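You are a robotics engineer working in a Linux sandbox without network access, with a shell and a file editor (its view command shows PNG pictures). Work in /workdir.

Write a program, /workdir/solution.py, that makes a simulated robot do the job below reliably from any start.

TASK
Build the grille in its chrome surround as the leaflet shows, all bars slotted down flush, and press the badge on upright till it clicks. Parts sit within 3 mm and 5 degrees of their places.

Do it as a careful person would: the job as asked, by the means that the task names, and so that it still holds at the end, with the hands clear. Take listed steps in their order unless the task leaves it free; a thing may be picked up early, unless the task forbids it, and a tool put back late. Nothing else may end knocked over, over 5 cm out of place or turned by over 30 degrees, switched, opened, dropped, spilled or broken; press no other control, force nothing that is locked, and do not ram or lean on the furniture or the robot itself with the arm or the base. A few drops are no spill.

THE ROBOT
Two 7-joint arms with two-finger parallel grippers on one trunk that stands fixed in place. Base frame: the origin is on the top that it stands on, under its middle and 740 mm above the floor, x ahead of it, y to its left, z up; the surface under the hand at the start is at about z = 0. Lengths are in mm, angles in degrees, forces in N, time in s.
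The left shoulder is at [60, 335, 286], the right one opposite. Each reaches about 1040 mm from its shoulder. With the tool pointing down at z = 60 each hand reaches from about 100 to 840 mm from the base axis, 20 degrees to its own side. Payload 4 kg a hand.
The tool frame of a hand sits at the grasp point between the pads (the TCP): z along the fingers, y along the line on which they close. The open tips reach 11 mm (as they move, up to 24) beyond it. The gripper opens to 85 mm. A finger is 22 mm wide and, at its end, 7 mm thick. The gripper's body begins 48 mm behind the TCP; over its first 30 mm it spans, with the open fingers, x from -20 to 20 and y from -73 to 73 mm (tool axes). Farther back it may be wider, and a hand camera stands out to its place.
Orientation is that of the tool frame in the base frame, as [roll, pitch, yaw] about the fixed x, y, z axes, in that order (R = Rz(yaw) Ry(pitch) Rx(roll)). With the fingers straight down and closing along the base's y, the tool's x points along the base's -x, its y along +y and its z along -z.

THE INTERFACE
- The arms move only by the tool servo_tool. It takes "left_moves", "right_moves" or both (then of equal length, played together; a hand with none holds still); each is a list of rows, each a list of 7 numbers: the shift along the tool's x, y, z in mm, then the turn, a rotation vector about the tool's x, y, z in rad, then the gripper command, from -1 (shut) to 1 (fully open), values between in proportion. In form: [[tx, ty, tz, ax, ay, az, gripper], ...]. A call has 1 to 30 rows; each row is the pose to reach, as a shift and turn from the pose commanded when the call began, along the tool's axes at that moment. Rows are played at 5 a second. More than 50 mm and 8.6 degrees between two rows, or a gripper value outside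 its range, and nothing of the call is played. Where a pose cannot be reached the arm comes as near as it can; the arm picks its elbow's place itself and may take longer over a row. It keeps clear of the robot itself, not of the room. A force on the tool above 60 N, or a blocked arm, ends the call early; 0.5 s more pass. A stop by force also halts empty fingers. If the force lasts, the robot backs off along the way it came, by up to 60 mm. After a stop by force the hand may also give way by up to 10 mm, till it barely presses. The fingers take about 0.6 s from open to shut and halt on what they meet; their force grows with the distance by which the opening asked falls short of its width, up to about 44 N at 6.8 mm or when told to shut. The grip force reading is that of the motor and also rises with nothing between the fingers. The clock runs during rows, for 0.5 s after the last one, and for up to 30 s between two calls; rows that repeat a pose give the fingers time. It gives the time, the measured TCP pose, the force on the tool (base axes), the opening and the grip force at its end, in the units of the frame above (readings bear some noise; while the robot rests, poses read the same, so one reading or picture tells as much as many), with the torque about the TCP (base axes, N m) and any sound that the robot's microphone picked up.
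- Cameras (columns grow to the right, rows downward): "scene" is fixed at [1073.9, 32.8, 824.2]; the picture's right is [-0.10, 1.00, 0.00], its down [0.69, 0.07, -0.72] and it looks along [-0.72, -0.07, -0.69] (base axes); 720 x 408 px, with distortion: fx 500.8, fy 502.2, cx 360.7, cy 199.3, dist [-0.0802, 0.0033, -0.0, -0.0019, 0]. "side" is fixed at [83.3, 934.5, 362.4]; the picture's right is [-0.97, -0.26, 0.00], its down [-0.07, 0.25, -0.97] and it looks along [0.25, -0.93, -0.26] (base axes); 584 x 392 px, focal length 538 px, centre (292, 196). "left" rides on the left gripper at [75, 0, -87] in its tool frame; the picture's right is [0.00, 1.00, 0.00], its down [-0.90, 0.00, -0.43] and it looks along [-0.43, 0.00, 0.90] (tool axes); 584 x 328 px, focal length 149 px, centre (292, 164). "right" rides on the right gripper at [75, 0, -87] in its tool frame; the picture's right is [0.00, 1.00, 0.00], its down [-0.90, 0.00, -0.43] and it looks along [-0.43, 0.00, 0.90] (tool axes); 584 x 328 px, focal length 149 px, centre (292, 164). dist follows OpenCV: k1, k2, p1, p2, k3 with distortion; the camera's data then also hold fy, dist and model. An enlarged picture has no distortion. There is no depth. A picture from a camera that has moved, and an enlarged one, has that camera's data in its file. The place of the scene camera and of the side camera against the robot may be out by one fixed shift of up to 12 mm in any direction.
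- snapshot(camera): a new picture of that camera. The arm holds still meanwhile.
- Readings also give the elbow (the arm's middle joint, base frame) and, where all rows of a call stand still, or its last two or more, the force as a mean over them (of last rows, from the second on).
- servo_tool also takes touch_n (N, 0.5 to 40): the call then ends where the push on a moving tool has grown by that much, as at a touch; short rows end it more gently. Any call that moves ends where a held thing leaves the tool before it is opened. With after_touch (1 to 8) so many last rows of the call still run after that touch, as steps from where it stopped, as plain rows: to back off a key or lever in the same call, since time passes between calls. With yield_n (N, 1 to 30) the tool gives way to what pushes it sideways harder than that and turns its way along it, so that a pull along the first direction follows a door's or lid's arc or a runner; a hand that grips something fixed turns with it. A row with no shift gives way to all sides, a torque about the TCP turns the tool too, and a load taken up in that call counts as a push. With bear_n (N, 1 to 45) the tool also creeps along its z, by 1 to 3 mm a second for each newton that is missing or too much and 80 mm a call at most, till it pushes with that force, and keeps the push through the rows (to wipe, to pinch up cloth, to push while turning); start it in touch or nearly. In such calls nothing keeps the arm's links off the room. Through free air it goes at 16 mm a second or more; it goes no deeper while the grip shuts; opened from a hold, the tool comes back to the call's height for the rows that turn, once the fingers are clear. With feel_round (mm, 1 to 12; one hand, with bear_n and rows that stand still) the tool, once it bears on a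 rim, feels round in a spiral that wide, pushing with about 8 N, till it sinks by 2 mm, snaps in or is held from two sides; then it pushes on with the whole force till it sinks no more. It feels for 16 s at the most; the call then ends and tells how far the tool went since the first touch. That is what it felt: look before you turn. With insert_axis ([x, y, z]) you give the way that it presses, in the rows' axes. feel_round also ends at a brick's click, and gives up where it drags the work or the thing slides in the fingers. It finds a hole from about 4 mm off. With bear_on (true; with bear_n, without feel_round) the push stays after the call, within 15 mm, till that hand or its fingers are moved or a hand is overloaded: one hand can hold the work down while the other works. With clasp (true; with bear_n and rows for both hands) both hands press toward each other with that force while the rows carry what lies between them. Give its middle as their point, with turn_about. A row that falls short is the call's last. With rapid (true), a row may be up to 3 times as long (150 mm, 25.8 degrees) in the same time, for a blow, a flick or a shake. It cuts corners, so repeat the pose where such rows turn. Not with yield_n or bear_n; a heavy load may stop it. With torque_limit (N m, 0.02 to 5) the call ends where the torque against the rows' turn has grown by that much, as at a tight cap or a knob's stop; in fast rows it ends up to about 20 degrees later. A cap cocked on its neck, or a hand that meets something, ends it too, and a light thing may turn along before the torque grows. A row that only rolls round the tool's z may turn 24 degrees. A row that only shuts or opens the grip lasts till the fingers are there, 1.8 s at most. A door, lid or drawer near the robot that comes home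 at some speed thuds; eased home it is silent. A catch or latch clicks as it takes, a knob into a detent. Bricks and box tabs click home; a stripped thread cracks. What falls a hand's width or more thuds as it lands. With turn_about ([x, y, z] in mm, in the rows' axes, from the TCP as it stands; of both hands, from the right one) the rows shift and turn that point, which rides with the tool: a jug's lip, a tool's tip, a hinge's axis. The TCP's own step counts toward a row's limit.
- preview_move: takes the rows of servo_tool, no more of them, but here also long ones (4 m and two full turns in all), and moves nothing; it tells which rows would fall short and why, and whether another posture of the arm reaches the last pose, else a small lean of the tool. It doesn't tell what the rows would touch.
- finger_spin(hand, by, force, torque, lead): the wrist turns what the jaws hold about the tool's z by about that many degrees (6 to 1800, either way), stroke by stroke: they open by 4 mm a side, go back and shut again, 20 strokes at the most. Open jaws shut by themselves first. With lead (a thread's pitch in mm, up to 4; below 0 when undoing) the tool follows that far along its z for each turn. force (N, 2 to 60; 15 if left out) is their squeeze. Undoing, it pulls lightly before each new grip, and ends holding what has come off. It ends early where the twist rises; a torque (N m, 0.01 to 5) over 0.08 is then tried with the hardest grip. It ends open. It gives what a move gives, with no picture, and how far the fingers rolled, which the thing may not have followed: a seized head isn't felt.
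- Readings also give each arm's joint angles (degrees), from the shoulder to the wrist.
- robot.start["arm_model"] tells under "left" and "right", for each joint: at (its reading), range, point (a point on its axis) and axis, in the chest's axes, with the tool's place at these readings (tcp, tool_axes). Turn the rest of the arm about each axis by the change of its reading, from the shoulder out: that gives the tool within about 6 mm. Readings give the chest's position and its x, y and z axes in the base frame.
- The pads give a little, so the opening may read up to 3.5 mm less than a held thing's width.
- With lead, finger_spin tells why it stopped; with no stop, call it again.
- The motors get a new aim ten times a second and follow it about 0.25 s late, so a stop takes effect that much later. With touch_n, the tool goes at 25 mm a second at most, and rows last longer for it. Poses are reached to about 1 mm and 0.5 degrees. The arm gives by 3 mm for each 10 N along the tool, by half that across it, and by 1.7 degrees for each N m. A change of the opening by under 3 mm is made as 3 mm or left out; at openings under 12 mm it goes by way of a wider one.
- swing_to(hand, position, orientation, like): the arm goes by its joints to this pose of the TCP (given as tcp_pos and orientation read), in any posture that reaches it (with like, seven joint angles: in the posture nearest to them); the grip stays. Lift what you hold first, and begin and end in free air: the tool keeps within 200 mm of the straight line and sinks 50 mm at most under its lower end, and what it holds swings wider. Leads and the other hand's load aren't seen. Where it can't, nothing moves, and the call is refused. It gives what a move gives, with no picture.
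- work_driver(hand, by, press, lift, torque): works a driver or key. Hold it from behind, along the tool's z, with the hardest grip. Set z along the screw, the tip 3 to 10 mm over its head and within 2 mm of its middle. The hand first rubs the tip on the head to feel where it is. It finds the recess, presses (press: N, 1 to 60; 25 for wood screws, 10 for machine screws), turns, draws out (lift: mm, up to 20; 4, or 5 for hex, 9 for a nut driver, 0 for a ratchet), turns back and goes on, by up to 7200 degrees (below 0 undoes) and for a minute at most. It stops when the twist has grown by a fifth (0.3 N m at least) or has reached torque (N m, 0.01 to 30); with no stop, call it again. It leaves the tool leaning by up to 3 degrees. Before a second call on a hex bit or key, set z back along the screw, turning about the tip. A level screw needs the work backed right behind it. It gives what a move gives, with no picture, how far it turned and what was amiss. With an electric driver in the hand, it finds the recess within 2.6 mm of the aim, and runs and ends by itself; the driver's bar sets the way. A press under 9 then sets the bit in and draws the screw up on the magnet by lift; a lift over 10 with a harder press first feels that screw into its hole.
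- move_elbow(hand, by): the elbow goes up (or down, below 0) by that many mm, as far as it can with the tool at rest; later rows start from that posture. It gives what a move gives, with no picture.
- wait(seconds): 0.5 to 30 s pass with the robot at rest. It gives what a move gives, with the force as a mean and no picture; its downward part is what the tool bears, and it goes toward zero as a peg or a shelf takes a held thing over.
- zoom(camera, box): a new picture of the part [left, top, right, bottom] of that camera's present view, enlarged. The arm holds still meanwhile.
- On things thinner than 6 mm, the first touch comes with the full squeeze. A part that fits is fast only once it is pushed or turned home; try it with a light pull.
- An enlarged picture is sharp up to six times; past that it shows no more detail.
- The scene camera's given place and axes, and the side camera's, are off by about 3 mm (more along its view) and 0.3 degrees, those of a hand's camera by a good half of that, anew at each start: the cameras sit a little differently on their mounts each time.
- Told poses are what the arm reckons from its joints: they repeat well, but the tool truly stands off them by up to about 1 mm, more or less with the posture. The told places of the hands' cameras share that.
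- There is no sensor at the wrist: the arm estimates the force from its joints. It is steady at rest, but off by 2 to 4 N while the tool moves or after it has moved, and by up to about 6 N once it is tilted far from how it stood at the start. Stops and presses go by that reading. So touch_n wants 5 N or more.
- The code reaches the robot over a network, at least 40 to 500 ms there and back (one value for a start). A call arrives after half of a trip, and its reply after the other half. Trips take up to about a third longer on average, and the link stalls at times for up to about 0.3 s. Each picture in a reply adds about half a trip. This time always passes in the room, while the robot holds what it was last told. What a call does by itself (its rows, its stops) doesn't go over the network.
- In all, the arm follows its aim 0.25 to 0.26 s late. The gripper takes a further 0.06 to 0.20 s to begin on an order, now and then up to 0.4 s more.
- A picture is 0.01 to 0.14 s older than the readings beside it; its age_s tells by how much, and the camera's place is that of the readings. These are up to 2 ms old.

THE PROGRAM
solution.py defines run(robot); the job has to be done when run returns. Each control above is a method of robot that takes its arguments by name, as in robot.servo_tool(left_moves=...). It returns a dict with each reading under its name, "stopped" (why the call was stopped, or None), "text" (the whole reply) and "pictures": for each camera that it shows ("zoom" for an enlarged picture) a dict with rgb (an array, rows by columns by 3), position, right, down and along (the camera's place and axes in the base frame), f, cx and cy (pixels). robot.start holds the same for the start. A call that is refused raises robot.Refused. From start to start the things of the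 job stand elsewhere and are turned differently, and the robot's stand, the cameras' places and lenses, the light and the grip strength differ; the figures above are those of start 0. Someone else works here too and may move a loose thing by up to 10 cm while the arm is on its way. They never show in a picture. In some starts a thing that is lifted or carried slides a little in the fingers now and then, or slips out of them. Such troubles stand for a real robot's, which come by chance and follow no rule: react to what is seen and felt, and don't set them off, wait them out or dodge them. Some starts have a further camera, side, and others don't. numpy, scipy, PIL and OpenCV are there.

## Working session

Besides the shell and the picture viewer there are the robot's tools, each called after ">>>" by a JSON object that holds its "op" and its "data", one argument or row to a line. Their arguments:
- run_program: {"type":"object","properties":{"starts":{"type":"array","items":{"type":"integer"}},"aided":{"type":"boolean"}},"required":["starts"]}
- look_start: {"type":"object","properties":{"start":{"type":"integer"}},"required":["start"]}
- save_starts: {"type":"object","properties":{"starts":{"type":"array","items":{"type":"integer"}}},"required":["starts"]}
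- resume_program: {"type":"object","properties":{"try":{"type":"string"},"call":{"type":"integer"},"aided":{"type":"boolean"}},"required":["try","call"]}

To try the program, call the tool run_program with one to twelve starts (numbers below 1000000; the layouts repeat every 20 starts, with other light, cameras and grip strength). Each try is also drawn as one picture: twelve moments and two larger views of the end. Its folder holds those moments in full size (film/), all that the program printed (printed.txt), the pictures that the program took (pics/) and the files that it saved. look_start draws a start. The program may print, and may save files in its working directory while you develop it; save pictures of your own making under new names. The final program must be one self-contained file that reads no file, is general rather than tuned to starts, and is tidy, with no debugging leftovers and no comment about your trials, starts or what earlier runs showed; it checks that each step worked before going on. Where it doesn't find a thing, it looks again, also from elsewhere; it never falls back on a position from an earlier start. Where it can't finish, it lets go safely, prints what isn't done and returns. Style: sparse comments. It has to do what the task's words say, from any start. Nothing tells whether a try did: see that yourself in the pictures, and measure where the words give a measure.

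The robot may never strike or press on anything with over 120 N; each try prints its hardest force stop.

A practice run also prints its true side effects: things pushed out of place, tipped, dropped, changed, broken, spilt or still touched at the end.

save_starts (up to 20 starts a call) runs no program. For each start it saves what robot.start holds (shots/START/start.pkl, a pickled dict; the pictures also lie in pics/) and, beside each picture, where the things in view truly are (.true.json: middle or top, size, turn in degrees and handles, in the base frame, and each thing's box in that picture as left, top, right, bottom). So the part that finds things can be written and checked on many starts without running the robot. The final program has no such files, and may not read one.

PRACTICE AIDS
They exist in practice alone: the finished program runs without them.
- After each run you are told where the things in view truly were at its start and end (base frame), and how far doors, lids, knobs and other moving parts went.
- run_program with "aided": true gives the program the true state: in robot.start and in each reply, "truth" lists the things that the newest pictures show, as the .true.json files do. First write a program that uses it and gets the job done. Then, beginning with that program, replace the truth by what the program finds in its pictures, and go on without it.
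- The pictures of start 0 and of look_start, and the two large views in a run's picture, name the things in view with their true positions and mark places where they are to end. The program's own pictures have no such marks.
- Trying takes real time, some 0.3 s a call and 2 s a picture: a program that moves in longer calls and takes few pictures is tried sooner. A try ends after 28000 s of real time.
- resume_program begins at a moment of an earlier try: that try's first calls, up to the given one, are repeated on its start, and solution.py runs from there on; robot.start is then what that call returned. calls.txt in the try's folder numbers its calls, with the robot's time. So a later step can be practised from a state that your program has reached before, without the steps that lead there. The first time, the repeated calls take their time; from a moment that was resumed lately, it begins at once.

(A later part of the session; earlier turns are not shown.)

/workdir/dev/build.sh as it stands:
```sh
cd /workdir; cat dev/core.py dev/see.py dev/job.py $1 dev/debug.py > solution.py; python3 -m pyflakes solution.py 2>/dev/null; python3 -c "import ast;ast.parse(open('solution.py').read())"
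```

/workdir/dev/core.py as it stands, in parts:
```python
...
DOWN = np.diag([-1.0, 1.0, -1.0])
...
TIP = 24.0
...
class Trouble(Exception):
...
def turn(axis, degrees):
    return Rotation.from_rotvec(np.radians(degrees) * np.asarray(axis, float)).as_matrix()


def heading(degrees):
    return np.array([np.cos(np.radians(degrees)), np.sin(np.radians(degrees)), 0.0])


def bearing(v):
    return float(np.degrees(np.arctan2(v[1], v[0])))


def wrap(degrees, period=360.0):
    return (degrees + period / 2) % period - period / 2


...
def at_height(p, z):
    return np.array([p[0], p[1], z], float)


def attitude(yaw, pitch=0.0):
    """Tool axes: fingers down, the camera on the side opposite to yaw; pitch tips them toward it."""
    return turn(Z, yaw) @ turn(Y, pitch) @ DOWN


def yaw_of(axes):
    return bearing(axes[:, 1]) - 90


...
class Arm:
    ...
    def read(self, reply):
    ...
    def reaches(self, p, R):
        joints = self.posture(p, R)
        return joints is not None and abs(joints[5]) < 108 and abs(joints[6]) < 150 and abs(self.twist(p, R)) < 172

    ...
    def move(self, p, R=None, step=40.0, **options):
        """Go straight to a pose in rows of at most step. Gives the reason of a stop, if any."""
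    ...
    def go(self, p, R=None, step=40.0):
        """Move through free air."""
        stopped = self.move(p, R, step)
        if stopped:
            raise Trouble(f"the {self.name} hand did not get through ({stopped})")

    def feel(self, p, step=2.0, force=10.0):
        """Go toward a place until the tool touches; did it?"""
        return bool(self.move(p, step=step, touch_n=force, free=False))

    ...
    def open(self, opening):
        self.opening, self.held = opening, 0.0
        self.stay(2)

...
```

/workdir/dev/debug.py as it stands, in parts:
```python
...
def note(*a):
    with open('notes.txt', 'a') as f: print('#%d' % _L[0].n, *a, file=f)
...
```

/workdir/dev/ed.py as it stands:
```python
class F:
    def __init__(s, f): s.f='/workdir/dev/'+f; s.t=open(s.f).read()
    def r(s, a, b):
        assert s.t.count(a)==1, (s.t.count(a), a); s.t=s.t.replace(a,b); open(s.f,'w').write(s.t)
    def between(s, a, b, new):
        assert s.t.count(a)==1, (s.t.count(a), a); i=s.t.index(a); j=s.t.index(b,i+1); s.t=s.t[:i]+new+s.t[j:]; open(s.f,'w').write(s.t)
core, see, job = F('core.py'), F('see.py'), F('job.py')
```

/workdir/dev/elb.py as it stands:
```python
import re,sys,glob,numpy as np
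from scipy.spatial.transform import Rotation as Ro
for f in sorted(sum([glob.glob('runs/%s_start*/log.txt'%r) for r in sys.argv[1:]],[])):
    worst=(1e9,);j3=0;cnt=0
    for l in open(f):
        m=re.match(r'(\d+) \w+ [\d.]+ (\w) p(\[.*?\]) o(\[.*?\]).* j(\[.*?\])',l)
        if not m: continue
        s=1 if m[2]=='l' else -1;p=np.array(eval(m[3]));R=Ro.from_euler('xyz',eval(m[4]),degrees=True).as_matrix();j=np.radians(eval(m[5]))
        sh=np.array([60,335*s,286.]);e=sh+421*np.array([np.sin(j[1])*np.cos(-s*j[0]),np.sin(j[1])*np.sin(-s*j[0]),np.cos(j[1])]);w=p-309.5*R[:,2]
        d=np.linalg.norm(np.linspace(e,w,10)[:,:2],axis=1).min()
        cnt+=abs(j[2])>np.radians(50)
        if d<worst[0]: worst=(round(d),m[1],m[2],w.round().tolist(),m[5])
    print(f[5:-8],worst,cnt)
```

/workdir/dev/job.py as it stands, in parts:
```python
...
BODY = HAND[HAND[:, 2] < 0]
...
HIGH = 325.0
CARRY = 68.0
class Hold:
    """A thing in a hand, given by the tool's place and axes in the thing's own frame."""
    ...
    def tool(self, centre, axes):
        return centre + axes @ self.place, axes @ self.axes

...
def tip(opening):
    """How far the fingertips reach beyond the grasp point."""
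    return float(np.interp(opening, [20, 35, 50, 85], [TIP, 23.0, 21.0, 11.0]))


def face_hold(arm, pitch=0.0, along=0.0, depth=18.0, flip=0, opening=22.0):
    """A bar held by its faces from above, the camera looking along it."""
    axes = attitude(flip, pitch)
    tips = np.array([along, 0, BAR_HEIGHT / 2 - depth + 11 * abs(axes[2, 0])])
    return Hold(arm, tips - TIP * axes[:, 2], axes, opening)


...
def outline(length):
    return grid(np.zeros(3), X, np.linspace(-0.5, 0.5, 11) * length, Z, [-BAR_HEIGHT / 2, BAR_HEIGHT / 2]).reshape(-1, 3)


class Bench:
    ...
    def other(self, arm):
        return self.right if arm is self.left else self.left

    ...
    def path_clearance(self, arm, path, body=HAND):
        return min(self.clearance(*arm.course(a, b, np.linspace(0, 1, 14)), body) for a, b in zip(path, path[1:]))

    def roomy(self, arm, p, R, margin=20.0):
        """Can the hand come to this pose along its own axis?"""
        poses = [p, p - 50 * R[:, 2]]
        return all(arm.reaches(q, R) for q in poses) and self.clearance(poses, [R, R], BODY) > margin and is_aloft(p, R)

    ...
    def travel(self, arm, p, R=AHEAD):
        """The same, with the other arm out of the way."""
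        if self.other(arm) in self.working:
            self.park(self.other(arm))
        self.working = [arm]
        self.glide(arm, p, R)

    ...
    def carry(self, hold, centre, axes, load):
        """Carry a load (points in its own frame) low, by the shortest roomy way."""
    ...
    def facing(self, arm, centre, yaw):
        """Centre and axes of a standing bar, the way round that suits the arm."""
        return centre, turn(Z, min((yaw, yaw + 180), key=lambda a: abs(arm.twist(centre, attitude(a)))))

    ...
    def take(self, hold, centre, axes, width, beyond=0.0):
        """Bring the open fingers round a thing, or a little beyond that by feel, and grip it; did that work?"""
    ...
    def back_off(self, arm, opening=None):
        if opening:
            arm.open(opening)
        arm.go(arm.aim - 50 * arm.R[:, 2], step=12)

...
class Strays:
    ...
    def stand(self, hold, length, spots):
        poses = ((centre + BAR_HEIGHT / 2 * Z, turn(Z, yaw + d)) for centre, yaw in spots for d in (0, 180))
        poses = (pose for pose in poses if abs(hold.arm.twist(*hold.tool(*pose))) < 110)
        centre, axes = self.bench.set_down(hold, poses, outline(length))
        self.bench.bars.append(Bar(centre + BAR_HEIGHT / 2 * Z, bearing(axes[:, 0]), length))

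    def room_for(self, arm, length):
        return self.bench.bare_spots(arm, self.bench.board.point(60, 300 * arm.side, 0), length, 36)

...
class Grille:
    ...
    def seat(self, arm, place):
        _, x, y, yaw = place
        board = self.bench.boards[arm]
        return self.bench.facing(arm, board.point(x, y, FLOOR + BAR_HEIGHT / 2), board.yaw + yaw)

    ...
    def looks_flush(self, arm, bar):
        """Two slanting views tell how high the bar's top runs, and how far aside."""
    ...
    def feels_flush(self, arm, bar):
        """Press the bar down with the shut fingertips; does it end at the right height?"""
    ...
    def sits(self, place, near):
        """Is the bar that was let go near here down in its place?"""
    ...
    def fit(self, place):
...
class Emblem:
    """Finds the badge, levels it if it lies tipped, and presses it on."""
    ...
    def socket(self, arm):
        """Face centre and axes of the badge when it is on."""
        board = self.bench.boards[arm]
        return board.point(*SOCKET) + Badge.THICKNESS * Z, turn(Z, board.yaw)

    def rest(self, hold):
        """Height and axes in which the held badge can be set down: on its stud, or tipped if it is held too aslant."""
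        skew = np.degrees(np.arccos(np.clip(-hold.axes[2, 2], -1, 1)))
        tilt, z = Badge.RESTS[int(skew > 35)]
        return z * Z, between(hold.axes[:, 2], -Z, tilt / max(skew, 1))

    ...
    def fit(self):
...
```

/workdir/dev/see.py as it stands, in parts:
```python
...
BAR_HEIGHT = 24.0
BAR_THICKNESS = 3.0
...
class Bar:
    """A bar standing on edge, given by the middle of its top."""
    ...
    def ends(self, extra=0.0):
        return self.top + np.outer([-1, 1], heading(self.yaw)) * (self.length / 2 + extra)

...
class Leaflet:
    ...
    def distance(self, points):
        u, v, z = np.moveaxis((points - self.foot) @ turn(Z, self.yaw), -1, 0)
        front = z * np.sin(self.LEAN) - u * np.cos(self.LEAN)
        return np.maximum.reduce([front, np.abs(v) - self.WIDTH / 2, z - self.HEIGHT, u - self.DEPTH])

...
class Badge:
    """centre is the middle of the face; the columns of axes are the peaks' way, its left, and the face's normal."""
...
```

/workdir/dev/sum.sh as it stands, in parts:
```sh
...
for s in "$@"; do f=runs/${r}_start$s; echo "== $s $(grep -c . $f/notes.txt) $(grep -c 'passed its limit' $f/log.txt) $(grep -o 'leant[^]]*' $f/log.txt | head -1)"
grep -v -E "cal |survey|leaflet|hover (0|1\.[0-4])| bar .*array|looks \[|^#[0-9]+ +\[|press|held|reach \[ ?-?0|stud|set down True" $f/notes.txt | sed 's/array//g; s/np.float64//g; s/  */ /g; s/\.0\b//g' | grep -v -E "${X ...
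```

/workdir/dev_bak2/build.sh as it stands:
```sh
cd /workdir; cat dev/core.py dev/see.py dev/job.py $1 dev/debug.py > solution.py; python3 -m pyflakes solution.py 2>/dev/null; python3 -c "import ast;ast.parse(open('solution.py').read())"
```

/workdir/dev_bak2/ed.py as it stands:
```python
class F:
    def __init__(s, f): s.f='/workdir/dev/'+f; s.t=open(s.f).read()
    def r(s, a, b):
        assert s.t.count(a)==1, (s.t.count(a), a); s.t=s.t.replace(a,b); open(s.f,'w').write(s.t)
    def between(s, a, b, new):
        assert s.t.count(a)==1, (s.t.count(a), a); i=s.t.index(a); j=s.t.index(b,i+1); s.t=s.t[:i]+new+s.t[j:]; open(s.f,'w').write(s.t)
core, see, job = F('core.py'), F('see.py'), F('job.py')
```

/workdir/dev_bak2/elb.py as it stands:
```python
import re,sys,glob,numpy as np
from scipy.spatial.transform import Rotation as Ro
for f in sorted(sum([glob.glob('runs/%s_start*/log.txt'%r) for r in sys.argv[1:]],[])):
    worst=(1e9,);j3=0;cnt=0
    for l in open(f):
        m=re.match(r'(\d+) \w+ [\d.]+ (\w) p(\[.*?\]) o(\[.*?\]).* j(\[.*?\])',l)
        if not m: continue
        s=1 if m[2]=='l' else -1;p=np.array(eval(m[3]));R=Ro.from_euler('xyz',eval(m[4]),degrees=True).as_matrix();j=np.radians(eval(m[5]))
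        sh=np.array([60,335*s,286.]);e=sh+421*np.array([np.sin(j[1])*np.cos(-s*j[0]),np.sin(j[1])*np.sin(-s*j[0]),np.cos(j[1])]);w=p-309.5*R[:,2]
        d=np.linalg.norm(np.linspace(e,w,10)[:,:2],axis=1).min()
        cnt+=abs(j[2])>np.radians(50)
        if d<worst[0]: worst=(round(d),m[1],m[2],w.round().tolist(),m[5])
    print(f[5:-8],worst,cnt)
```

View /tmp/a.png

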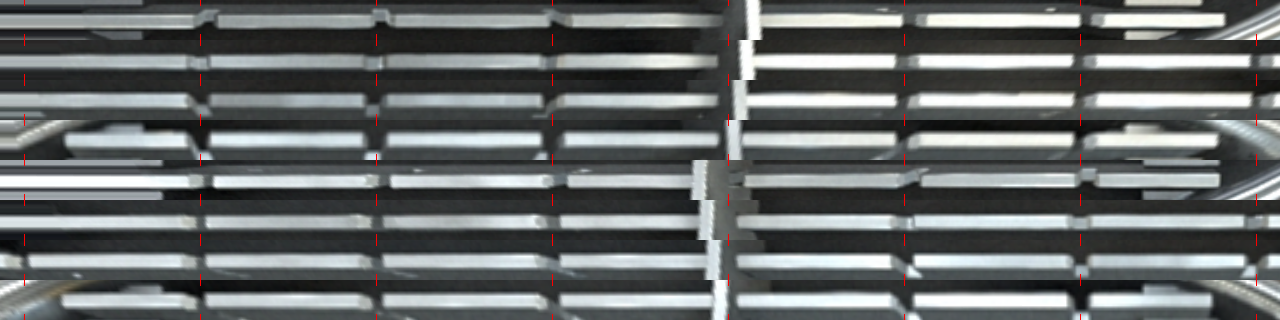

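```bash
cd /workdir; grep -E "stray .* 0\.[5-9]|drag|odd|TROUBLE" runs/023_start24/notes.txt | cut -c1-150 | head -12; for n in 743 744 745; do grep -E "^$n " runs/023_start24/log.txt | cut -c1-330; done; echo; for n in 269 270 271; do grep -E "^$n " runs/023_start25/log.txt | cut -c1-330; done; sed -n '/^def find_bars/,/^def measure_bar/p' dev/see.py
```

```text
#313 stray False [407.7   91.16  29.92] -82 [-0.03  0.79 -0.61] 0.0 [([335.0, 21.0, 35.0], 0.0, 5), ([489.0, 378.0, 20.0], -29.0, 0)]
#335 stray False [327.7   11.67  54.57] 0 [0.09 0.82 0.56] 0.0 [([335.0, 21.0, 35.0], 0.0, 5), ([489.0, 378.0, 20.0], -29.0, 0)]
#351 stray False [389.96  75.7  -22.92] -77 [ 0.2   0.77 -0.6 ] 0.0 [([335.0, 21.0, 35.0], 0.0, 5), ([489.0, 378.0, 20.0], -29.0, 0)]
#357 TROUBLE a 157 mm bar was not found
#407 stray False [439.91 355.72 -21.17] -29 [-0.    0.98  0.22] 0.0 [([335.0, 21.0, 35.0], 0.0, 5), ([489.0, 378.0, 20.0], -29.0, 0)]
#438 stray False [404.57 -37.52  -1.45] 88 [-0.13  0.83 -0.54] 0.0 [([335.0, 21.0, 35.0], 0.0, 5), ([489.0, 378.0, 20.0], -29.0, 0)]
#473 stray False [407.77  91.39  30.09] -81 [-0.03  0.78 -0.63] 0.0 [([335.0, 21.0, 35.0], 0.0, 5), ([489.0, 378.0, 20.0], -29.0, 0)]
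#483 stray False [328.01  12.1   54.94] 0 [0.08 0.82 0.57] 0.0 [([335.0, 21.0, 35.0], 0.0, 5), ([489.0, 378.0, 20.0], -29.0, 0)]
#527 TROUBLE a 157 mm bar was not found
#631 stray False [403.91 -36.17  -4.48] 87 [-0.17  0.75 -0.64] 0.0 [([335.0, 21.0, 35.0], 0.0, 5), ([489.0, 378.0, 20.0], -29.0, 0)]
#686 stray False [312.75  11.43  41.02] 0 [ 0.11  0.96 -0.25] 0.0 [([335.0, 21.0, 35.0], 0.0, 5), ([489.0, 378.0, 20.0], -29.0, 0)]
#714 stray True [388.65  93.45  28.97] 91 [-0.01  0.    1.  ] 0.66 [([335.0, 21.0, 35.0], 0.0, 5), ([489.0, 378.0, 20.0], -29.0, 0)]
743 servo 1348.0 l p[380.5, 520.5, 325.2] o[180.0, 0.0, 0.0] F[-2.7, -1.3, 1.4] w0.0 g37.9 j[-1, 10, 36, 94, -6, 78, 38]   
744 swing 1350.4 l p[380.2, 519.9, 364.8] o[-179.8, -0.2, 0.0] F[-2.3, 0.7, 0.5] w0.0 g37.7 j[-29, 8, 2, 87, 0, 85, 31] {'hand': 'left', 'position': [380.0, 520.0, 365.0], 'orientation': [180.0, 0.0, -1.2722218725854067e-14], 'like': [-29.964080135714397, 7.766428610551003, 0.0, 87.42983672653814, -2.880554144190025e-16, 84.8037
745 servo 1354.6 r p[617.8, -51.4, 364.1] o[-179.9, 0.1, 0.0] F[1.1, 0.5, 1.2] w0.0 g37.5 j[26, 56, -8, 6, 8, 119, -27]   

269 servo 533.5 l p[334.7, 115.7, 115.0] o[-180.0, 0.1, 0.1] F[0.6, -0.7, -1.9] w14.8 g0.2 j[168, -42, 109, 122, 51, 54, -88]   
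270 servo 535.2 l p[335.1, 116.2, 150.1] o[-180.0, 0.1, 0.0] F[0.1, -1.2, -0.5] w14.8 g0.1 j[164, -39, 104, 120, 45, 59, -84]   
271 servo 537.2 l p[303.2, 53.6, 150.7] o[179.7, 0.0, 0.0] F[-0.8, 0.3, 0.4] w14.8 g0.0 j[175, -51, 93, 116, 55, 71, -105]   
def find_bars(view, z=RACK_TOP):
    """Thin, straight, bright lines. Gives each with a flag: are both its ends in view?"""
    plan = Plan(view, z, view.position - [120, 0, 0], [380, 520], 1.0)
    grey = plan.balanced().min(-1)
    xx, yy, xy = (ndimage.gaussian_filter(grey, 1.5, order=o) for o in ((0, 2), (2, 0), (1, 1)))
    ridge = 2.25 * (np.hypot((xx - yy) / 2, xy) - (xx + yy) / 2)
    level = ndimage.gaussian_filter(grey, 1.0)
    ground = cv2.morphologyEx(level, cv2.MORPH_OPEN, np.ones((13, 13), np.uint8))
    inside = ndimage.binary_erosion(plan.seen, iterations=4)
    mask = inside & (ridge > 0.12) & (ridge > 0.6 * ndimage.maximum_filter(ridge, 3)) & (level > 1.35 * ground) & (ground < 1.9)
    points, strength = plan.points[mask][:, :2], ridge[mask]
    direction = np.degrees(0.5 * np.arctan2(2 * xy, xx - yy))[mask]
    votes = np.zeros((180, 1800))
    for angle in range(180):
        near = np.abs(wrap(direction - angle, 180)) < 12
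        offset = points[near] @ heading(angle + 90)[:2]
        votes[angle] = np.bincount(np.clip(offset + 900.5, 0, 1799).astype(int), np.minimum(strength[near], 0.5), 1800)
    votes = ndimage.uniform_filter1d(votes, 3, axis=1)
    peaks = np.argwhere((votes == ndimage.maximum_filter(votes, (3, 5))) & (votes > 4))
    free, bars = np.ones(len(points), bool), []
    for angle, offset in sorted(peaks.tolist(), key=lambda peak: -votes[tuple(peak)])[:150]:
        along, middle = heading(angle)[:2], (offset - 900) * heading(angle + 90)[:2]
        run = None
        for _ in range(3):
            across = (points - middle) @ [-along[1], along[0]]
            near = np.flatnonzero(free & (np.abs(across) < 2) & (np.abs(wrap(direction - bearing(along), 180)) < 25))
            near = near[np.argsort(points[near] @ along)]
            run = max(np.split(near, np.flatnonzero(np.diff(points[near] @ along) > 13) + 1), key=len)
            if len(run) < 40:
                break
            middle = np.average(points[run], axis=0, weights=strength[run] ** 2)
            along = np.linalg.svd((points[run] - middle) * strength[run, None], full_matrices=False)[2][0]
        if len(run) < 40:
            continue
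        s = (points[run] - middle) @ along
        bar = Bar(at_height(middle + along * (s.max() + s.min()) / 2, z), bearing(along), np.ptp(s))
        if bar.length > 50 and len(np.unique(s.astype(int))) > 0.7 * bar.length:
            free &= (np.abs((points - middle) @ [-along[1], along[0]]) > 9) | (np.abs((points - bar.top[:2]) @ along) > bar.length / 2 + 6)
            bars.append((bar, bool(view.shows(bar.ends(12), 4).all())))
    return bars


def edge(s, values, level):
    """Where a profile that starts above the level first falls through it."""
    below = np.flatnonzero(values < level)
    if len(below) == 0 or below[0] == 0:
        return None
    i = below[0]
    return s[i - 1] + (s[i] - s[i - 1]) * (values[i - 1] - level) / (values[i - 1] - values[i])


def trace_top(view, origin, along, first, last, reach=8.0):
    """Points on the middle of a bar's bright top, between two distances along a guessed line."""
    across = np.cross(Z, along)
    s, t = np.arange(first, last, 0.5), np.arange(-reach - 5, reach + 5.01, 0.1)
    points = grid(origin, across, t, along, s)
    grey = view.sample(points).min(-1)
    grey[~view.shows(points).all(1)] = 0
    found = []
    for k in range(0, len(s) - 5, 6):
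        profile = grey[k:k + 6].mean(0)
        core = ndimage.uniform_filter1d(profile, 25)
        score = core[40:-40] - np.maximum(core[:-80], core[80:])
        i = score.argmax() + 40
        if score.max() > 0.15 * core[i] + 4:
            sides = [edge(t[i::d], profile[i::d], (core[i] + profile[i::d][:45].min()) / 2) for d in (-1, 1)]
            if None not in sides and 1.8 < sides[1] - sides[0] < 5.5:
                found.append(origin + s[k:k + 6].mean() * along + np.mean(sides) * across)
    return found


def fit_line(points, along):
    """A level line through the points, stray ones left out: a point on it and its direction."""
    points = np.array(points)
    if len(points) < 4:
        return None
    middle, across = np.median(points, axis=0), np.cross(Z, along)
    s, t = (points - middle) @ along, (points - middle) @ across
    i, j = np.triu_indices(len(s), 1)
    far = np.abs(s[i] - s[j]) > 0.25 * np.ptp(s)
    slope = np.median((t[i] - t[j])[far] / (s[i] - s[j])[far])
    good = np.abs(t - slope * s - np.median(t - slope * s)) < 0.5
    if good.sum() < max(4, 0.5 * len(s)):
        return None
    slope, offset = np.polyfit(s[good], t[good], 1)
    return middle + offset * across, (along + slope * across) / np.hypot(1, slope)


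def off_line(view, origin, along, first, last):
    """How far a bar's top appears left of a stretch of a line, at its two ends; infinite if it is not seen there."""
    points = trace_top(view, origin, along, first, last, reach=4.0)
    line = fit_line(points, along)
    if line is None or len(points) < 0.4 * (last - first) / 3:
        return np.full(2, np.inf)
    return np.array([np.cross(origin + s * along - line[0], line[1])[2] for s in (first, last)])


def find_end(view, guess, outward, reach=14.0):
    """How far beyond the guess the bright top ends."""
    s = np.arange(-reach - 8, reach + 8, 0.1)
    points = grid(guess, np.cross(Z, outward), np.linspace(-0.8, 0.8, 5), outward, s)
    profile = view.sample(points).min(-1).mean(1)
    mean = ndimage.uniform_filter1d(profile, 40)
    drop = (mean[:-60] - mean[60:]) * view.shows(points[:, 2])[60:] * view.shows(points[:, 2])[:-60]
    i = drop[20:-20].argmax() + 50
    high, low = mean[i - 30], mean[i + 30]
    if high < 1.25 * low + 4:
        return None
    return edge(s[i - 30:], profile[i - 30:], (high + low) / 2)


def measure_bar(views, guess):
```

```bash
cd /workdir; grep -E "^(25[0-9]|26[0-8]|27[1-7]) (servo|swing)" runs/023_start25/log.txt | sed -E 's/ F\[[^]]*\] w[0-9.]+ g[0-9.]+//; s/\{.*//' | cut -c1-110; python3 dev/elb.py 023 | tail -9; grep -E " bar .*None" runs/023_start2[0-8]/notes.txt | cut -c1-110 | head -8; grep survey runs/023_start2[01]/notes.txt | cut -c1-260
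```

```text
251 servo 498.4 l p[285.2, 128.6, 149.9] o[-180.0, -0.1, 0.1] j[62, 13, 25, 126, -8, 42, -32]   
253 servo 500.7 l p[286.0, 128.0, 200.0] o[-180.0, -0.1, 0.1] j[64, 7, 25, 121, -4, 52, -37]   
254 servo 504.1 l p[242.7, 451.4, 200.2] o[-179.8, 0.2, 23.6] j[42, -14, 65, 134, 16, 54, -10]   
256 servo 506.0 l p[242.7, 451.3, 200.1] o[-179.7, 0.2, 23.6] j[42, -14, 65, 134, 16, 54, -10]   
257 servo 507.9 l p[283.6, 467.7, 200.3] o[-179.8, 0.2, 23.6] j[69, -7, 98, 128, 9, 52, 0]   
258 servo 510.1 l p[283.9, 468.5, 83.2] o[179.8, 0.1, 24.1] j[107, -27, 132, 139, 42, 29, -34]   
260 servo 512.6 l p[283.1, 468.6, 62.0] o[179.8, 0.1, 24.1] j[113, -29, 141, 140, 48, 24, -38]   
261 servo 514.4 l p[283.0, 468.9, 38.0] o[179.8, 0.1, 24.1] j[120, -32, 150, 141, 56, 19, -45] 
262 servo 515.9 l p[282.9, 468.9, 38.2] o[179.8, 0.1, 23.6] j[120, -32, 150, 141, 56, 19, -45]   
263 servo 518.5 l p[283.2, 469.0, 86.3] o[179.8, 0.1, 23.6] j[106, -26, 132, 139, 41, 30, -32]   
264 servo 523.0 l p[335.2, 116.5, 84.9] o[180.0, -0.3, 0.0] j[175, -38, 123, 124, 49, 44, -85]   
265 servo 524.2 l p[334.8, 115.7, 76.7] o[-179.7, 0.0, 0.0] j[176, -40, 123, 124, 52, 44, -87]   
266 servo 525.5 l p[335.3, 116.0, 71.9] o[-179.7, 0.0, 0.0] j[176, -41, 123, 124, 53, 44, -89] 
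267 servo 529.6 l p[334.9, 115.8, 46.2] o[-179.9, 0.1, 0.1] j[175, -48, 121, 126, 63, 46, -98] 
268 servo 531.0 l p[335.0, 115.8, 46.2] o[-180.0, 0.1, 0.0] j[175, -48, 121, 126, 63, 46, -98]   
271 servo 537.2 l p[303.2, 53.6, 150.7] o[179.7, 0.0, 0.0] j[175, -51, 93, 116, 55, 71, -105]   
272 servo 538.9 l p[303.3, 53.7, 150.8] o[179.7, 0.0, 0.0] j[175, -51, 93, 116, 55, 71, -105]   
273 servo 541.5 l p[303.7, 53.7, 325.1] o[179.7, -0.1, 0.0] j[169, -40, 78, 96, 39, 93, -92]   
274 servo 545.5 l p[379.8, 520.8, 324.0] o[179.8, 0.2, 0.0] j[95, -49, 70, 95, 46, 101, -22]   
275 swing 551.9 l p[380.4, 520.1, 364.4] o[-179.9, -0.1, -0.1] j[-30, 8, 1, 87, 0, 85, 31] 
276 servo 556.3 r p[285.8, 16.9, 325.1] o[179.7, 0.1, -0.3] j[38, 17, -25, 85, 7, 80, -64]   
277 servo 558.8 r p[284.7, 15.3, 150.1] o[-179.9, -0.1, 0.0] j[41, 27, -22, 106, 13, 49, -69]   
023_start20 (151, '126', 'r', [156.0, -1.0, 499.0], '[71, 13, -4, 115, 1, 51, -74]') 2
023_start21 (95, '315', 'l', [235.0, -262.0, 459.0], '[84, 50, 24, 60, -19, 73, -62]') 17
023_start22 (95, '197', 'l', [285.0, -223.0, 459.0], '[84, 49, 35, 66, -27, 72, -50]') 5
023_start24 (123, '957', 'l', [240.0, -88.0, 306.0], '[79, 47, 18, 105, 66, 22, -122]') 28
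023_start25 (80, '406', 'l', [285.0, -203.0, 459.0], '[87, 48, 41, 71, -31, 71, -46]') 24
023_start27 (155, '355', 'l', [285.0, -153.0, 459.0], '[74, 39, 16, 82, -11, 61, -56]') 3
023_start28 (106, '345', 'l', [285.0, -153.0, 482.0], '[85, 40, 36, 81, -24, 67, -46]') 5
023_start29 (326, '1', 'l', [457.0, 48.0, 674.0], '[30, 25, -9, 65, 4, 91, 142]') 2
runs/023_start20/notes.txt:#233 bar (149, 0, -66, 0) right [ 0.  0. 18.] None
runs/023_start20/notes.txt:#292 bar (131, 0, -110, 0) right [ 0.  0. 18.] None
runs/023_start20/notes.txt:#348 bar (99, 0, -154, 0) left [ 0.  0. 18.] None
runs/023_start21/notes.txt:#290 bar (131, 0, -110, 0) left [ 0.  0. 18.] None
runs/023_start22/notes.txt:#280 bar (131, 0, -110, 0) right [ 0.  0. 18.] None
runs/023_start22/notes.txt:#290 bar (131, 0, -110, 0) left [ 0.  0. 18.] None
runs/023_start24/notes.txt:#864 bar (131, 0, -110, 0) right [ 0.  0. 18.] None
runs/023_start25/notes.txt:#283 bar (149, 0, -66, 0) right [ 0.  0. 18.] None
runs/023_start20/notes.txt:#33 survey right [(149, 145, [560.0, -149.0]), (386, 388, [461.0, -405.0]), (386, 388, [461.0, -339.0]), (286, 289, [461.0, -372.0]), (286, 288, [461.0, -306.0])]
runs/023_start20/notes.txt:#56 survey left [(157, 159, [527.0, 315.0]), (157, 159, [233.0, 307.0]), (149, 152, [257.0, 369.0]), (149, 151, [541.0, 250.0]), (131, 134, [222.0, 276.0]), (131, 134, [521.0, 347.0]), (99, 102, [244.0, 338.0]), (99, 101, [535.0, 283
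runs/023_start20/notes.txt:#238 survey right [(131, 125, [559.0, -138.0])]
runs/023_start20/notes.txt:#297 survey right [(149, 143, [559.0, -148.0])]
runs/023_start20/notes.txt:#353 survey left [(99, 100, [535.0, 283.0]), (99, 88, [554.0, 166.0])]
runs/023_start21/notes.txt:#36 survey right [(386, 389, [315.0, -421.0]), (286, 289, [306.0, -389.0]), (286, 289, [324.0, -452.0]), (286, 281, [511.0, -104.0]), (386, 390, [333.0, -484.0])]
runs/023_start21/notes.txt:#60 survey left [(157, 159, [476.0, 301.0]), (157, 159, [246.0, 284.0]), (149, 151, [446.0, 242.0]), (149, 151, [238.0, 349.0]), (131, 133, [250.0, 251.0]), (131, 133, [498.0, 120.0]), (131, 132, [491.0, 330.0]), (99, 104, [243.0, 31
runs/023_start21/notes.txt:#295 survey left [(131, 133, [492.0, 330.0]), (131, 133, [498.0, 121.0]), (99, 103, [242.0, 315.0]), (99, 101, [461.0, 272.0])]
```

```bash
cd /workdir; sed -n '/^class Leaflet/,/^def find_leaflet/p' dev/see.py; grep -E "leaflet|cal left" runs/023_start21/notes.txt | cut -c1-150; grep -E "badge|hold|held|TROUBLE|set down|stud|press|thumb" runs/023_start21/notes.txt | sed 's/array//g; s/np.float64//g; s/  */ /g; s/\.0\b//g' | cut -c1-150 | (head -8; echo ...; tail -14); echo; grep -E "badge|hold|held|TROUBLE|set down|stud|press|thumb" runs/023_start27/notes.txt | sed 's/array//g; s/np.float64//g; s/  */ /g; s/\.0\b//g' | cut -c1-150 | tail -10
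```

```text
class Leaflet:
    """The leaflet on its easel as a wedge; foot is the middle of its lower edge, yaw points behind it."""
    WIDTH, HEIGHT, DEPTH, LEAN = 420.0, 265.0, 195.0, np.radians(30)

    def __init__(self, foot, yaw):
        self.foot, self.yaw = foot, yaw

    def distance(self, points):
        u, v, z = np.moveaxis((points - self.foot) @ turn(Z, self.yaw), -1, 0)
        front = z * np.sin(self.LEAN) - u * np.cos(self.LEAN)
        return np.maximum.reduce([front, np.abs(v) - self.WIDTH / 2, z - self.HEIGHT, u - self.DEPTH])

    def skirt(self):
        """Points on the lowest part of the sheet."""
        slope = heading(self.yaw) * np.tan(self.LEAN) + Z
        return grid(self.foot, heading(self.yaw + 90), np.linspace(-0.5, 0.5, 85) * self.WIDTH, slope, range(8, 60, 8)).reshape(-1, 3)

    def hides(self, view, point):
        low = view.position + (point - view.position) * (view.position[2] - 25) / (view.position[2] - point[2])
        return self.distance(np.linspace(low, view.position, 120)).min() < 3


def find_leaflet(view):
#14 leaflet (array([505.6 , -22.58,   0.  ]), -1.3199456939217795)
#55 cal left 10 [ 0.09  0.68 -4.51 -0.   -0.22 -0.05] [285.92 -51.44   0.  ] -0.13 0.71
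#380 badge (([417.05, -5.19, 19.9 ]), 38.2, -21.7, -8) [([409, -3, 10], -17, 39)]
#380 hold ('left', ([-8.43, -3.16, 8.09]), ([-0.14, -0.11, -0.98]), -180, False)
#392 held (([0.92, 0.41, 0.37]), ([-2.63, 0.6 , -1.93]))
#392 TROUBLE no place was found to set a part down
#405 badge (([417.12, -5.99, 20.03]), 38.3, -21.6, -8) [([409, -4, 10], -17, 39)]
#405 hold ('left', ([-8.42, -3.17, 8.09]), ([-0.14, -0.11, -0.98]), -180, False)
#417 held (([-0.03, 0.44, 0.76]), ([-2.42, 0.12, -1.86]))
#417 TROUBLE no place was found to set a part down
...

#417 held (([ 1.18, -0.21, -1.34]), ([ 0.49, -0.99, 79.53]))
#422 set down True [ 584.74 -439.75 23. ] [-0.09 -0. -0.06] [ 1.1 -0.4 3.3]
#434 badge (([ 584.7 , -440.07, 23.12]), 0.4, -150.2, 173) [([584, -441, 11], 210, 0)]
#434 hold ('right', ([-0. , 0. , 10.5]), ([ 0., 0., -1.]), -247, True)
#445 held (([-0.01, 0.35, 0.04]), ([ 0.03, -0.81, -0.18]))
#447 stud [-0.02 -0.14 3.26]
#448 press 15 [ 0.38 0.36 -0.04] 
#449 press 27 [ 0.28 0.46 -0.24] 
#450 press 40 [-0.02 1.16 -9.64] snap
#466 badge (([ 430.96, -100.6 , 61.14]), 0.2, 2.9, -168) [([431, -100, 49], 3, 0)]
```

```bash
cd /workdir; grep -E "badge|hold|held|TROUBLE|set down|stud|press|thumb" runs/023_start21/notes.txt | sed 's/array//g; s/np.float64//g; s/  */ /g; s/\.0\b//g' | cut -c1-150 | tail -12; grep -E "^(44[5-9]|45[0-3]) servo" runs/023_start27/log.txt | sed -E 's/j\[[^]]*\]//; s/stopped in row/row/' | cut -c1-150; grep -h -E "press (40|27)" runs/02[0-3]_*/notes.txt | cut -d' ' -f2- | sed 's/  */ /g' | tr '\n' ';' | cut -c1-1500
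```

```text
#517 held (([0.53, 0.62, 0.76]), ([ 2.39, 0.01, -0.57]))
#521 set down True [346.93 241.11 23. ] [ 0.63 -0.45 -0.31] [-0.6 -2.5 -0.5]
#536 badge (([348.23, 239.26, 21.91]), 1, -99.8, 170) [([347, 240, 11], 260, 0)]
#536 hold ('left', ([ 0. , 0. , 10.5]), ([-0., 0., -1.]), -260, True)
#546 held (([-0.59, 0.25, -1.05]), ([-0.15, -0.43, -0.58]))
#548 stud [0.26 0.59 3.15]
#549 press 15 [0.56 0.59 0.85] 
#550 press 27 [0.76 0.59 0.85] 
#551 press 40 [0.76 0.59 0.65] 
#568 badge (([381.68, -51.81, 62.28]), 0.6, -0, -176) [([381, -50, 50], 0, 0)]
#573 thumb [ 0.38 -0.33 -3.2 ] [-10.8 11.9 44.3] snap
#589 badge (([382.1 , -51.44, 60.76]), 0.5, 0.2, -167) [([381, -50, 49], 0, 0)]
446 servo 930.9 r p[430.5, -100.0, 89.8] o[-180.0, -0.7, 83.3] F[1.1, 2.2, 1.6] w34.8 g42.7    
447 servo 934.5 r p[430.7, -100.0, 76.3] o[-180.0, -0.7, 83.3] F[1.7, 3.2, 3.6] w34.8 g41.2  {'touch_n': 7}  
448 servo 937.5 r p[431.1, -99.5, 73.0] o[-180.0, -0.7, 83.3] F[0.8, 2.1, 3.8] w34.8 g42.1  {'touch_n': 15} row 11 (right hand): the force on the tool
449 servo 940.7 r p[431.0, -99.4, 72.8] o[179.9, -0.7, 83.3] F[1.8, 2.7, 2.7] w34.8 g41.9  {'touch_n': 27} row 12 (right hand): the force on the tool 
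450 servo 946.0 r p[430.7, -98.7, 63.4] o[179.7, -1.0, 83.3] F[-7.6, -1.5, 36.5] w34.5 g41.9  {'touch_n': 40}  ['heard: snap']
451 servo 947.6 r p[430.7, -98.7, 63.3] o[179.8, -0.9, 83.3] F[1.2, 4.8, 2.1] w34.5 g42.1    
452 servo 949.1 r p[430.4, -99.9, 63.3] o[179.8, -0.9, 83.3] F[1.9, 1.6, 1.7] w49.5 g0.1    
453 servo 951.7 r p[430.2, -100.9, 112.7] o[179.8, -0.9, 83.3] F[0.0, 2.5, 0.9] w49.5 g0.1    
press 27 [ 0.55 -0.23 -0.71] ;press 40 [ 0.35 -0.53 -2.71] ;press 27 [ 0.6 -0.61 0.61] ;press 40 [ 0.8 -0.61 0.11] ;press 27 [ 0.29 -0.08 -0.73] snap;press 27 [ 0.39 -0.8 -0.16] ;press 40 [ 0.49 -0.2 -1.06] snap;press 27 [0.76 0.59 0.85] ;press 40 [0.76 0.59 0.65] ;press 27 [ 0.27 -0.12 -0.48] ;press 40 [ 0.27 -0.42 -0.68] ;press 27 [-0.91 0.73 -0.4 ] ;press 40 [-0.81 0.43 -0.8 ] ;press 27 [0.5 0.28 0.3 ] ;press 40 [ 0.7 0.28 -0. ] ;press 27 [ 0.28 0.46 -0.24] ;press 40 [-0.02 1.16 -9.64] snap;press 27 [ 0.61 -0.19 -0.14] ;press 40 [ 0.31 0.01 -0.24] ;
```

```bash
cd /workdir; grep -E "^(38[0-9]|39[0-2]) " runs/023_start21/log.txt | sed -E 's/ F\[[^]]*\] w[0-9.]+ g[0-9.]+//; s/\{.*//' | cut -c1-100 | head -5;  sed -n '/^def bare_bench/,/^def /p' dev/see.py; for r in runs/02[0-3]_*; do grep -E " badge " $r/notes.txt | tail -1 | grep -o "\[(\[.*" ; done | tr '\n' ' ' | sed 's/\.0//g'
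```

```text
380 zoom left
381 servo 713.5 l p[343.6, -3.1, 324.9] o[179.8, 0.1, 0.1] j[48, 18, -2, 82, 0, 80, -50]   
382 servo 715.1 l p[362.5, -5.4, 325.1] o[179.9, 0.1, 0.1] j[47, 20, -1, 79, 0, 81, -48]   
383 zoom left
384 servo 716.8 l p[362.3, -5.5, 325.1] o[-179.9, -0.4, 0.1] j[47, 20, -1, 79, 1, 81, -49]   
def bare_bench(view):
    """Points of the bench, and how far each is from anything that is not bare bench."""
    plan = Plan(view, 0.0, view.position - [20, 0, 0], [260, 360], 2.0)
    rgb = cv2.GaussianBlur(plan.balanced(), (0, 0), 1.0)
    bare = plan.seen & (np.abs(warmth(rgb)) < 0.09) & (rgb.max(-1) < 1.6)
    return plan, ndimage.distance_transform_edt(np.pad(bare, 1))[1:-1, 1:-1] * plan.pitch


def fit_badge(views, guess, normals=None):
[([431, -100, 49], -2, 0)] [([522, -37, 10], -24, 39)] [([485, -328, 11], 168, 0)] [([451, -129, 11], 156, 180)] [([431, -100, 49], 0, 0)] [([431, -50, 49], -1, 0)] [([431, 0, 49], 0, 0)] [([381, -50, 49], 0, 0)] [([431, -100, 49], 0, 0)] [([431, 0, 49], 0, 0)] [([431, 50, 49], -1, 0)] [([431, -100, 49], 3, 0)] [([431, -100, 49], 0, 0)] grep: runs/022_start29/notes.txt: No such file or directory
```

```bash
cd /workdir/dev; cat lib.py | head -20; python3 - <<'E'
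exec(open('core.py').read()+open('see.py').read()+open('job.py').read())
n=turn(Z,-8)@turn(Y,38.2)@Z
slope=turn(Z,-8)@turn(Y,38.2)
for spin in range(0,360,10):
  for skew in range(-90,91,10):
    R=slope@attitude(spin,skew)
    if np.abs(R[2]-[-0.14,-0.11,-0.98]).max()<0.015 and abs(wrap(yaw_of(R)+180))<5:
        print(spin,skew)
        for dx in (0,-2.6):
            ax=(slope.T@R)@turn(X,dx)
            h=Hold(None,slope.T@(-7.5*n+R[:,2]*(12.5-7.5-tip(36))),ax,45)
            p,Rr=h.tool(*Emblem(None).rest(h)); print(h.place,p[2]+(BODY@Rr[2]).min(),Rr[2], Badge.RESTS)
E
```

```text
import sys,json,glob,time
sys.path.insert(0,'/workdir/dev')
from vis import load
from mont import mont
exec(open('/workdir/dev/core.py').read()+open('/workdir/dev/see.py').read())
np.set_printoptions(precision=2,suppress=True,linewidth=160)
def pics(d): return sorted(f for f in glob.glob(d+'/pics/*.png') if '/000_' not in f)
def truth(s):
    import pickle
    th={}
    for f in glob.glob(f'/workdir/shots/{s%20}/pics/*.true.json'):
        for t in json.load(open(f))['things']: th[(t['name'],tuple(t['centre']))]=t
    return list(th.values())
190 30
[-8.79761593 -1.55125705  7.97298721] 62.54220659593501 [ 5.00000000e-01  2.77672291e-17 -8.66025404e-01] ((0.0, 23.0), (38.7, 20.8), (90.0, 17.5), (180.0, 0.0))
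[-8.79761593 -1.55125705  7.97298721] 59.63157247758721 [ 0.5         0.0392855  -0.86513389] ((0.0, 23.0), (38.7, 20.8), (90.0, 17.5), (180.0, 0.0))
```

```bash
cd /workdir/dev; python3 - <<'E'
from ed import *
job.r('''        for z in (max(arm.p[2], p[2], 110), max(arm.p[2], p[2], HIGH)):
            if self.board and self.path_clearance(arm, [(at_height(arm.p, z), arm.R), (at_height(p, z), R)]) > 30:
                break
        if z > arm.p[2] + 5:
            arm.go(at_height(arm.aim, z))
        stopped, above = arm.move(at_height(p, z), R), at_height(p, z + 20)
''','''        for z in (max(min(arm.p[2], HIGH), p[2], 110), max(p[2], HIGH)):
            if self.board and self.path_clearance(arm, [(at_height(arm.p, z), arm.R), (at_height(p, z), R)]) > 30:
                break
        if z > arm.p[2] + 5:
            arm.go(at_height(arm.aim, z))
        while z > p[2] + 10 and not arm.reaches(at_height(p, z), R):
            z -= 10
        stopped, above = arm.move(at_height(p, z), R), at_height(p, z + 20)
''')
job.r('''        for aside in (0, 170, -170):
            plan, free''','''        roomy = []
        for aside in (0, 170, -170):
            plan, free''')
job.r('''            spots = [spot for spot in spots if self.roomy(arm, spot[0] + 40 * Z, self.facing(arm, *spot)[1] @ DOWN, 40)]
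            if spots:
                return sorted(spots, key=lambda spot: np.linalg.norm(spot[0] - near))
        raise Trouble("no room was found on the bench")
''','''            roomy += [spot for spot in spots if self.roomy(arm, spot[0] + 40 * Z, self.facing(arm, *spot)[1] @ DOWN, 40)]
            if len(roomy) > 150:
                break
        if not roomy:
            raise Trouble("no room was found on the bench")
        return sorted(roomy, key=lambda spot: np.linalg.norm(spot[0] - near))
''')
job.r('''                for force in (15, 27, 40):
                    if "snap" not in arm.heard:
                        arm.feel(at_height(arm.aim, p[2] - 26), step=1.2, force=force)
                        note("press", force, arm.p - p, arm.heard)
''','''                arm.feel(at_height(arm.aim, p[2] - 8), step=1.2, force=14)
                note("press", arm.p - p, arm.heard)
''')
job.r('"""Set the stud into the socket and press until it clicks."""','"""Set the stud into the socket."""')
job.r('''                upright = badge.tilt < 5 and abs(wrap(badge.peaks - bearing(axes[:, 0]))) < 3.5
                if in_socket and any("snap" in arm.heard for arm in bench.arms):
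                    if upright:
                        return
                    break
                if in_socket and upright:
''','''                askew = max(badge.tilt, abs(wrap(badge.peaks - bearing(axes[:, 0]))))
                if in_socket and any("snap" in arm.heard for arm in bench.arms):
                    if askew < 5:
                        return
                    break
                if in_socket and askew < 3:
''')
job.between('''    def insert(self, hold, place):''','''    def looks_flush(''','''    def work_down(self, arm, p, across):
        """Press a bar that has stuck short of the tool's place p, rocking it from side to side."""
        for side in (2, -2, 0):
            if arm.p[2] > p[2] + 3:
                arm.move(at_height(p + side * across, arm.p[2] - 1.5), step=1, free=False)
                arm.feel(at_height(arm.aim, p[2] - 5), force=12 if side else 16)
                note("rock", side, arm.p - p, arm.force)

    def release(self, arm):
        arm.open(15)
        arm.go(at_height(arm.aim, 115), step=15)

    def insert(self, hold, place):
        """Slot the held bar down; if it will not go, stand it on the bench to be taken anew."""
        arm = hold.arm
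        centre, axes = self.seat(arm, place)
        p, R = hold.tool(centre, axes)
        self.bench.carry(hold, at_height(centre, CARRY), axes, outline(place[0]))
        for along, across in ((0, 0), (1.5, 0), (-1.5, 0), (0, 1.5), (0, -1.5)):
            aim = p + axes @ [along, across, 0]
            arm.go(aim + 31 * Z, R, step=5)
            if not arm.move(aim + 26 * Z, R, step=2, touch_n=12):
                arm.feel(aim - 5 * Z, force=12)
            if arm.p[2] < p[2] + 20:
                self.work_down(arm, aim, axes[:, 1])
            note("    ", (arm.p - p) @ axes)
            if arm.p[2] < p[2] + 9:
                self.release(arm)
                return True
            arm.go(at_height(arm.aim, p[2] + 31), R, step=5)
        arm.go(at_height(arm.aim, 150), R, step=15)
        self.strays.stand(hold, place[0], self.strays.room_for(arm, place[0]))
        return False

''')
job.between('''    def feels_flush(''','''    def fit(self, place):''','''    def excess(self, arm, bar):
        """Press the bar down with the shut fingertips; how much too high does it end?"""
        R = self.bench.facing(arm, bar.top, bar.yaw)[1] @ DOWN
        arm.open(0.0)
        for s in (0, -0.33, 0.33):
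            p = bar.top + s * bar.length * heading(bar.yaw) + TIP * Z
            self.bench.travel(arm, p + 35 * Z, R)
            arm.feel(p - 8 * Z, force=12)
            height = arm.p[2] - p[2]
            note("feels", height)
            self.bench.back_off(arm)
            if abs(height) > 2.2:
                return height
        return 0.0

    def settle(self, place, near):
        """Is the bar that was let go near here down in its place? If it stands proud it is gripped and worked down."""
        bench = self.bench
        arm = bench.working[0] if bench.working else bench.right
        centre, axes = self.seat(arm, place)
        bar, hold = Bar(centre + BAR_HEIGHT / 2 * Z, bearing(axes[:, 0]), place[0]), face_hold(arm, depth=14.0)
        for _ in range(3 if np.linalg.norm((near - centre)[:2]) < 30 else 0):
            height = 0.0 if self.looks_flush(arm, bar) else self.excess(arm, bar)
            if height == 0:
                bench.seated.append(bar)
                return True
            if not (0 < height < 16 and bench.take(hold, centre + height * Z, axes, BAR_THICKNESS)):
                break
            self.work_down(arm, hold.tool(centre, axes)[0] - Z, axes[:, 1])
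            self.release(arm)
        return False

''')
job.r('elif self.sits(place, loose):','elif self.settle(place, loose):')
job.r('''        note("stray", standing''','''        if any(bar.carries(stray) for bar in bench.seated):
            quality = 0.0
        note("stray", standing''')
E
sed -n '/^class Bar/,/^def /p;/^class Stray/,/^def /p;/^def merge_bars/,/^def /p' see.py
```

```text
class Bar:
    """A bar standing on edge, given by the middle of its top."""

    def __init__(self, top, yaw, length):
        self.top, self.yaw, self.length = np.asarray(top, float), wrap(yaw, 180), length

    def centre(self):
        return self.top - BAR_HEIGHT / 2 * Z

    def kind(self):
        return int(LENGTHS[np.abs(LENGTHS - self.length).argmin()])

    def ends(self, extra=0.0):
        return self.top + np.outer([-1, 1], heading(self.yaw)) * (self.length / 2 + extra)

    def is_at(self, other):
        s, t, _ = np.abs((self.ends() - other.top) @ turn(Z, other.yaw)).T
        return t.max() < 5 and np.abs(s - other.length / 2).max() < 12


def find_bars(view, z=RACK_TOP):
def merge_bars(sightings):
    """Join sightings of the same bar; one that was seen whole counts as it is."""
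    bars = []
    for bar, whole in sorted(sightings, key=lambda s: (not s[1], -s[0].length)):
        for i, (known, complete) in enumerate(bars):
            s, t = ((bar.ends() - known.top) @ turn(Z, known.yaw))[:, :2].T
            if np.abs(t).max() < 9 and s.min() < known.length / 2 - 10 and s.max() > 10 - known.length / 2:
                if not complete:
                    low, high = min(s.min(), -known.length / 2), max(s.max(), known.length / 2)
                    bars[i] = (Bar(known.top + heading(known.yaw) * (low + high) / 2, known.yaw, high - low), False)
                break
        else:
            bars.append((bar, whole))
    return [bar for bar, _ in bars if abs(bar.length - bar.kind()) < 16]


class Stray:
class Stray:
    """A bar in any pose. The columns of axes run along it, through it and toward its top edge."""
    """A bar in any pose. The columns of axes run along it, through it and toward its top edge."""


    def __init__(self, centre, axes, length):
    def __init__(self, centre, axes, length):
        self.centre, self.axes, self.length = centre, axes, length
        self.centre, self.axes, self.length = centre, axes, length
        self.standing = axes[2, 2] > 0.9
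        self.standing = axes[2, 2] > 0.9




def find_lying(view, length):
def find_lying(view, length):
```

```bash
cd /workdir/dev; python3 - <<'E'
from ed import *
see.r('''        return t.max() < 5 and np.abs(s - other.length / 2).max() < 12
''','''        return t.max() < 5 and np.abs(s - other.length / 2).max() < 12

    def runs_by(self, ends, reach):
        """Does the line between these ends run along this bar, within reach of its top?"""
        s, t, z = ((ends - self.top) @ turn(Z, self.yaw)).T
        return np.abs(s).max() < self.length / 2 + 12 and np.hypot(t, z).max() < reach and np.ptp(t) < 0.1 * np.ptp(s)
''')
job.r('''        if any(bar.carries(stray) for bar in bench.seated):
''','''        ends = stray.centre + BAR_HEIGHT / 2 * stray.axes[:, 2] + np.outer([-0.5, 0.5], length * stray.axes[:, 0])
        if any(bar.runs_by(ends, 4) for bar in bench.seated):
''')
job.r('''        guesses.sort(key=lambda guess: np.linalg.norm((guess[1].top - near)[:2]) / 1000 - guess[0])
''','''        guesses.sort(key=lambda guess: np.linalg.norm((guess[1].top - near)[:2]) / 1000 - guess[0]
                     + 0.3 * any(bar.runs_by(guess[1].ends(), 45) for bar in bench.seated))
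''')
see.r('''        return self.distance(np.linspace(low, view.position, 120)).min() < 3''','''        return self.distance(np.linspace(low, view.position, 120)).min() < 8''')
E
sed -n '/^def find_lying/,/^def /p' see.py | tail -12; cd ..; sh dev/build.sh
```

```text
                _, best, _, (column, row) = cv2.minMaxLoc(score)
                score[max(row - 8, 0):row + 9] = 0
                top = plan.point(*(cv2.invertAffineTransform(turned) @ [column, row, 1]))
                found.append((best, Bar(top, yaw, length)))
    bars = []
    for score, bar in sorted(found, key=lambda f: -f[0]):
        if score > 0.3 and all(np.linalg.norm(view.project(bar.top) - view.project(other.top)) > 15 for _, other in bars):
            bars.append((score, bar))
    return bars


def fit_stray(views, guess, length, standing):
```

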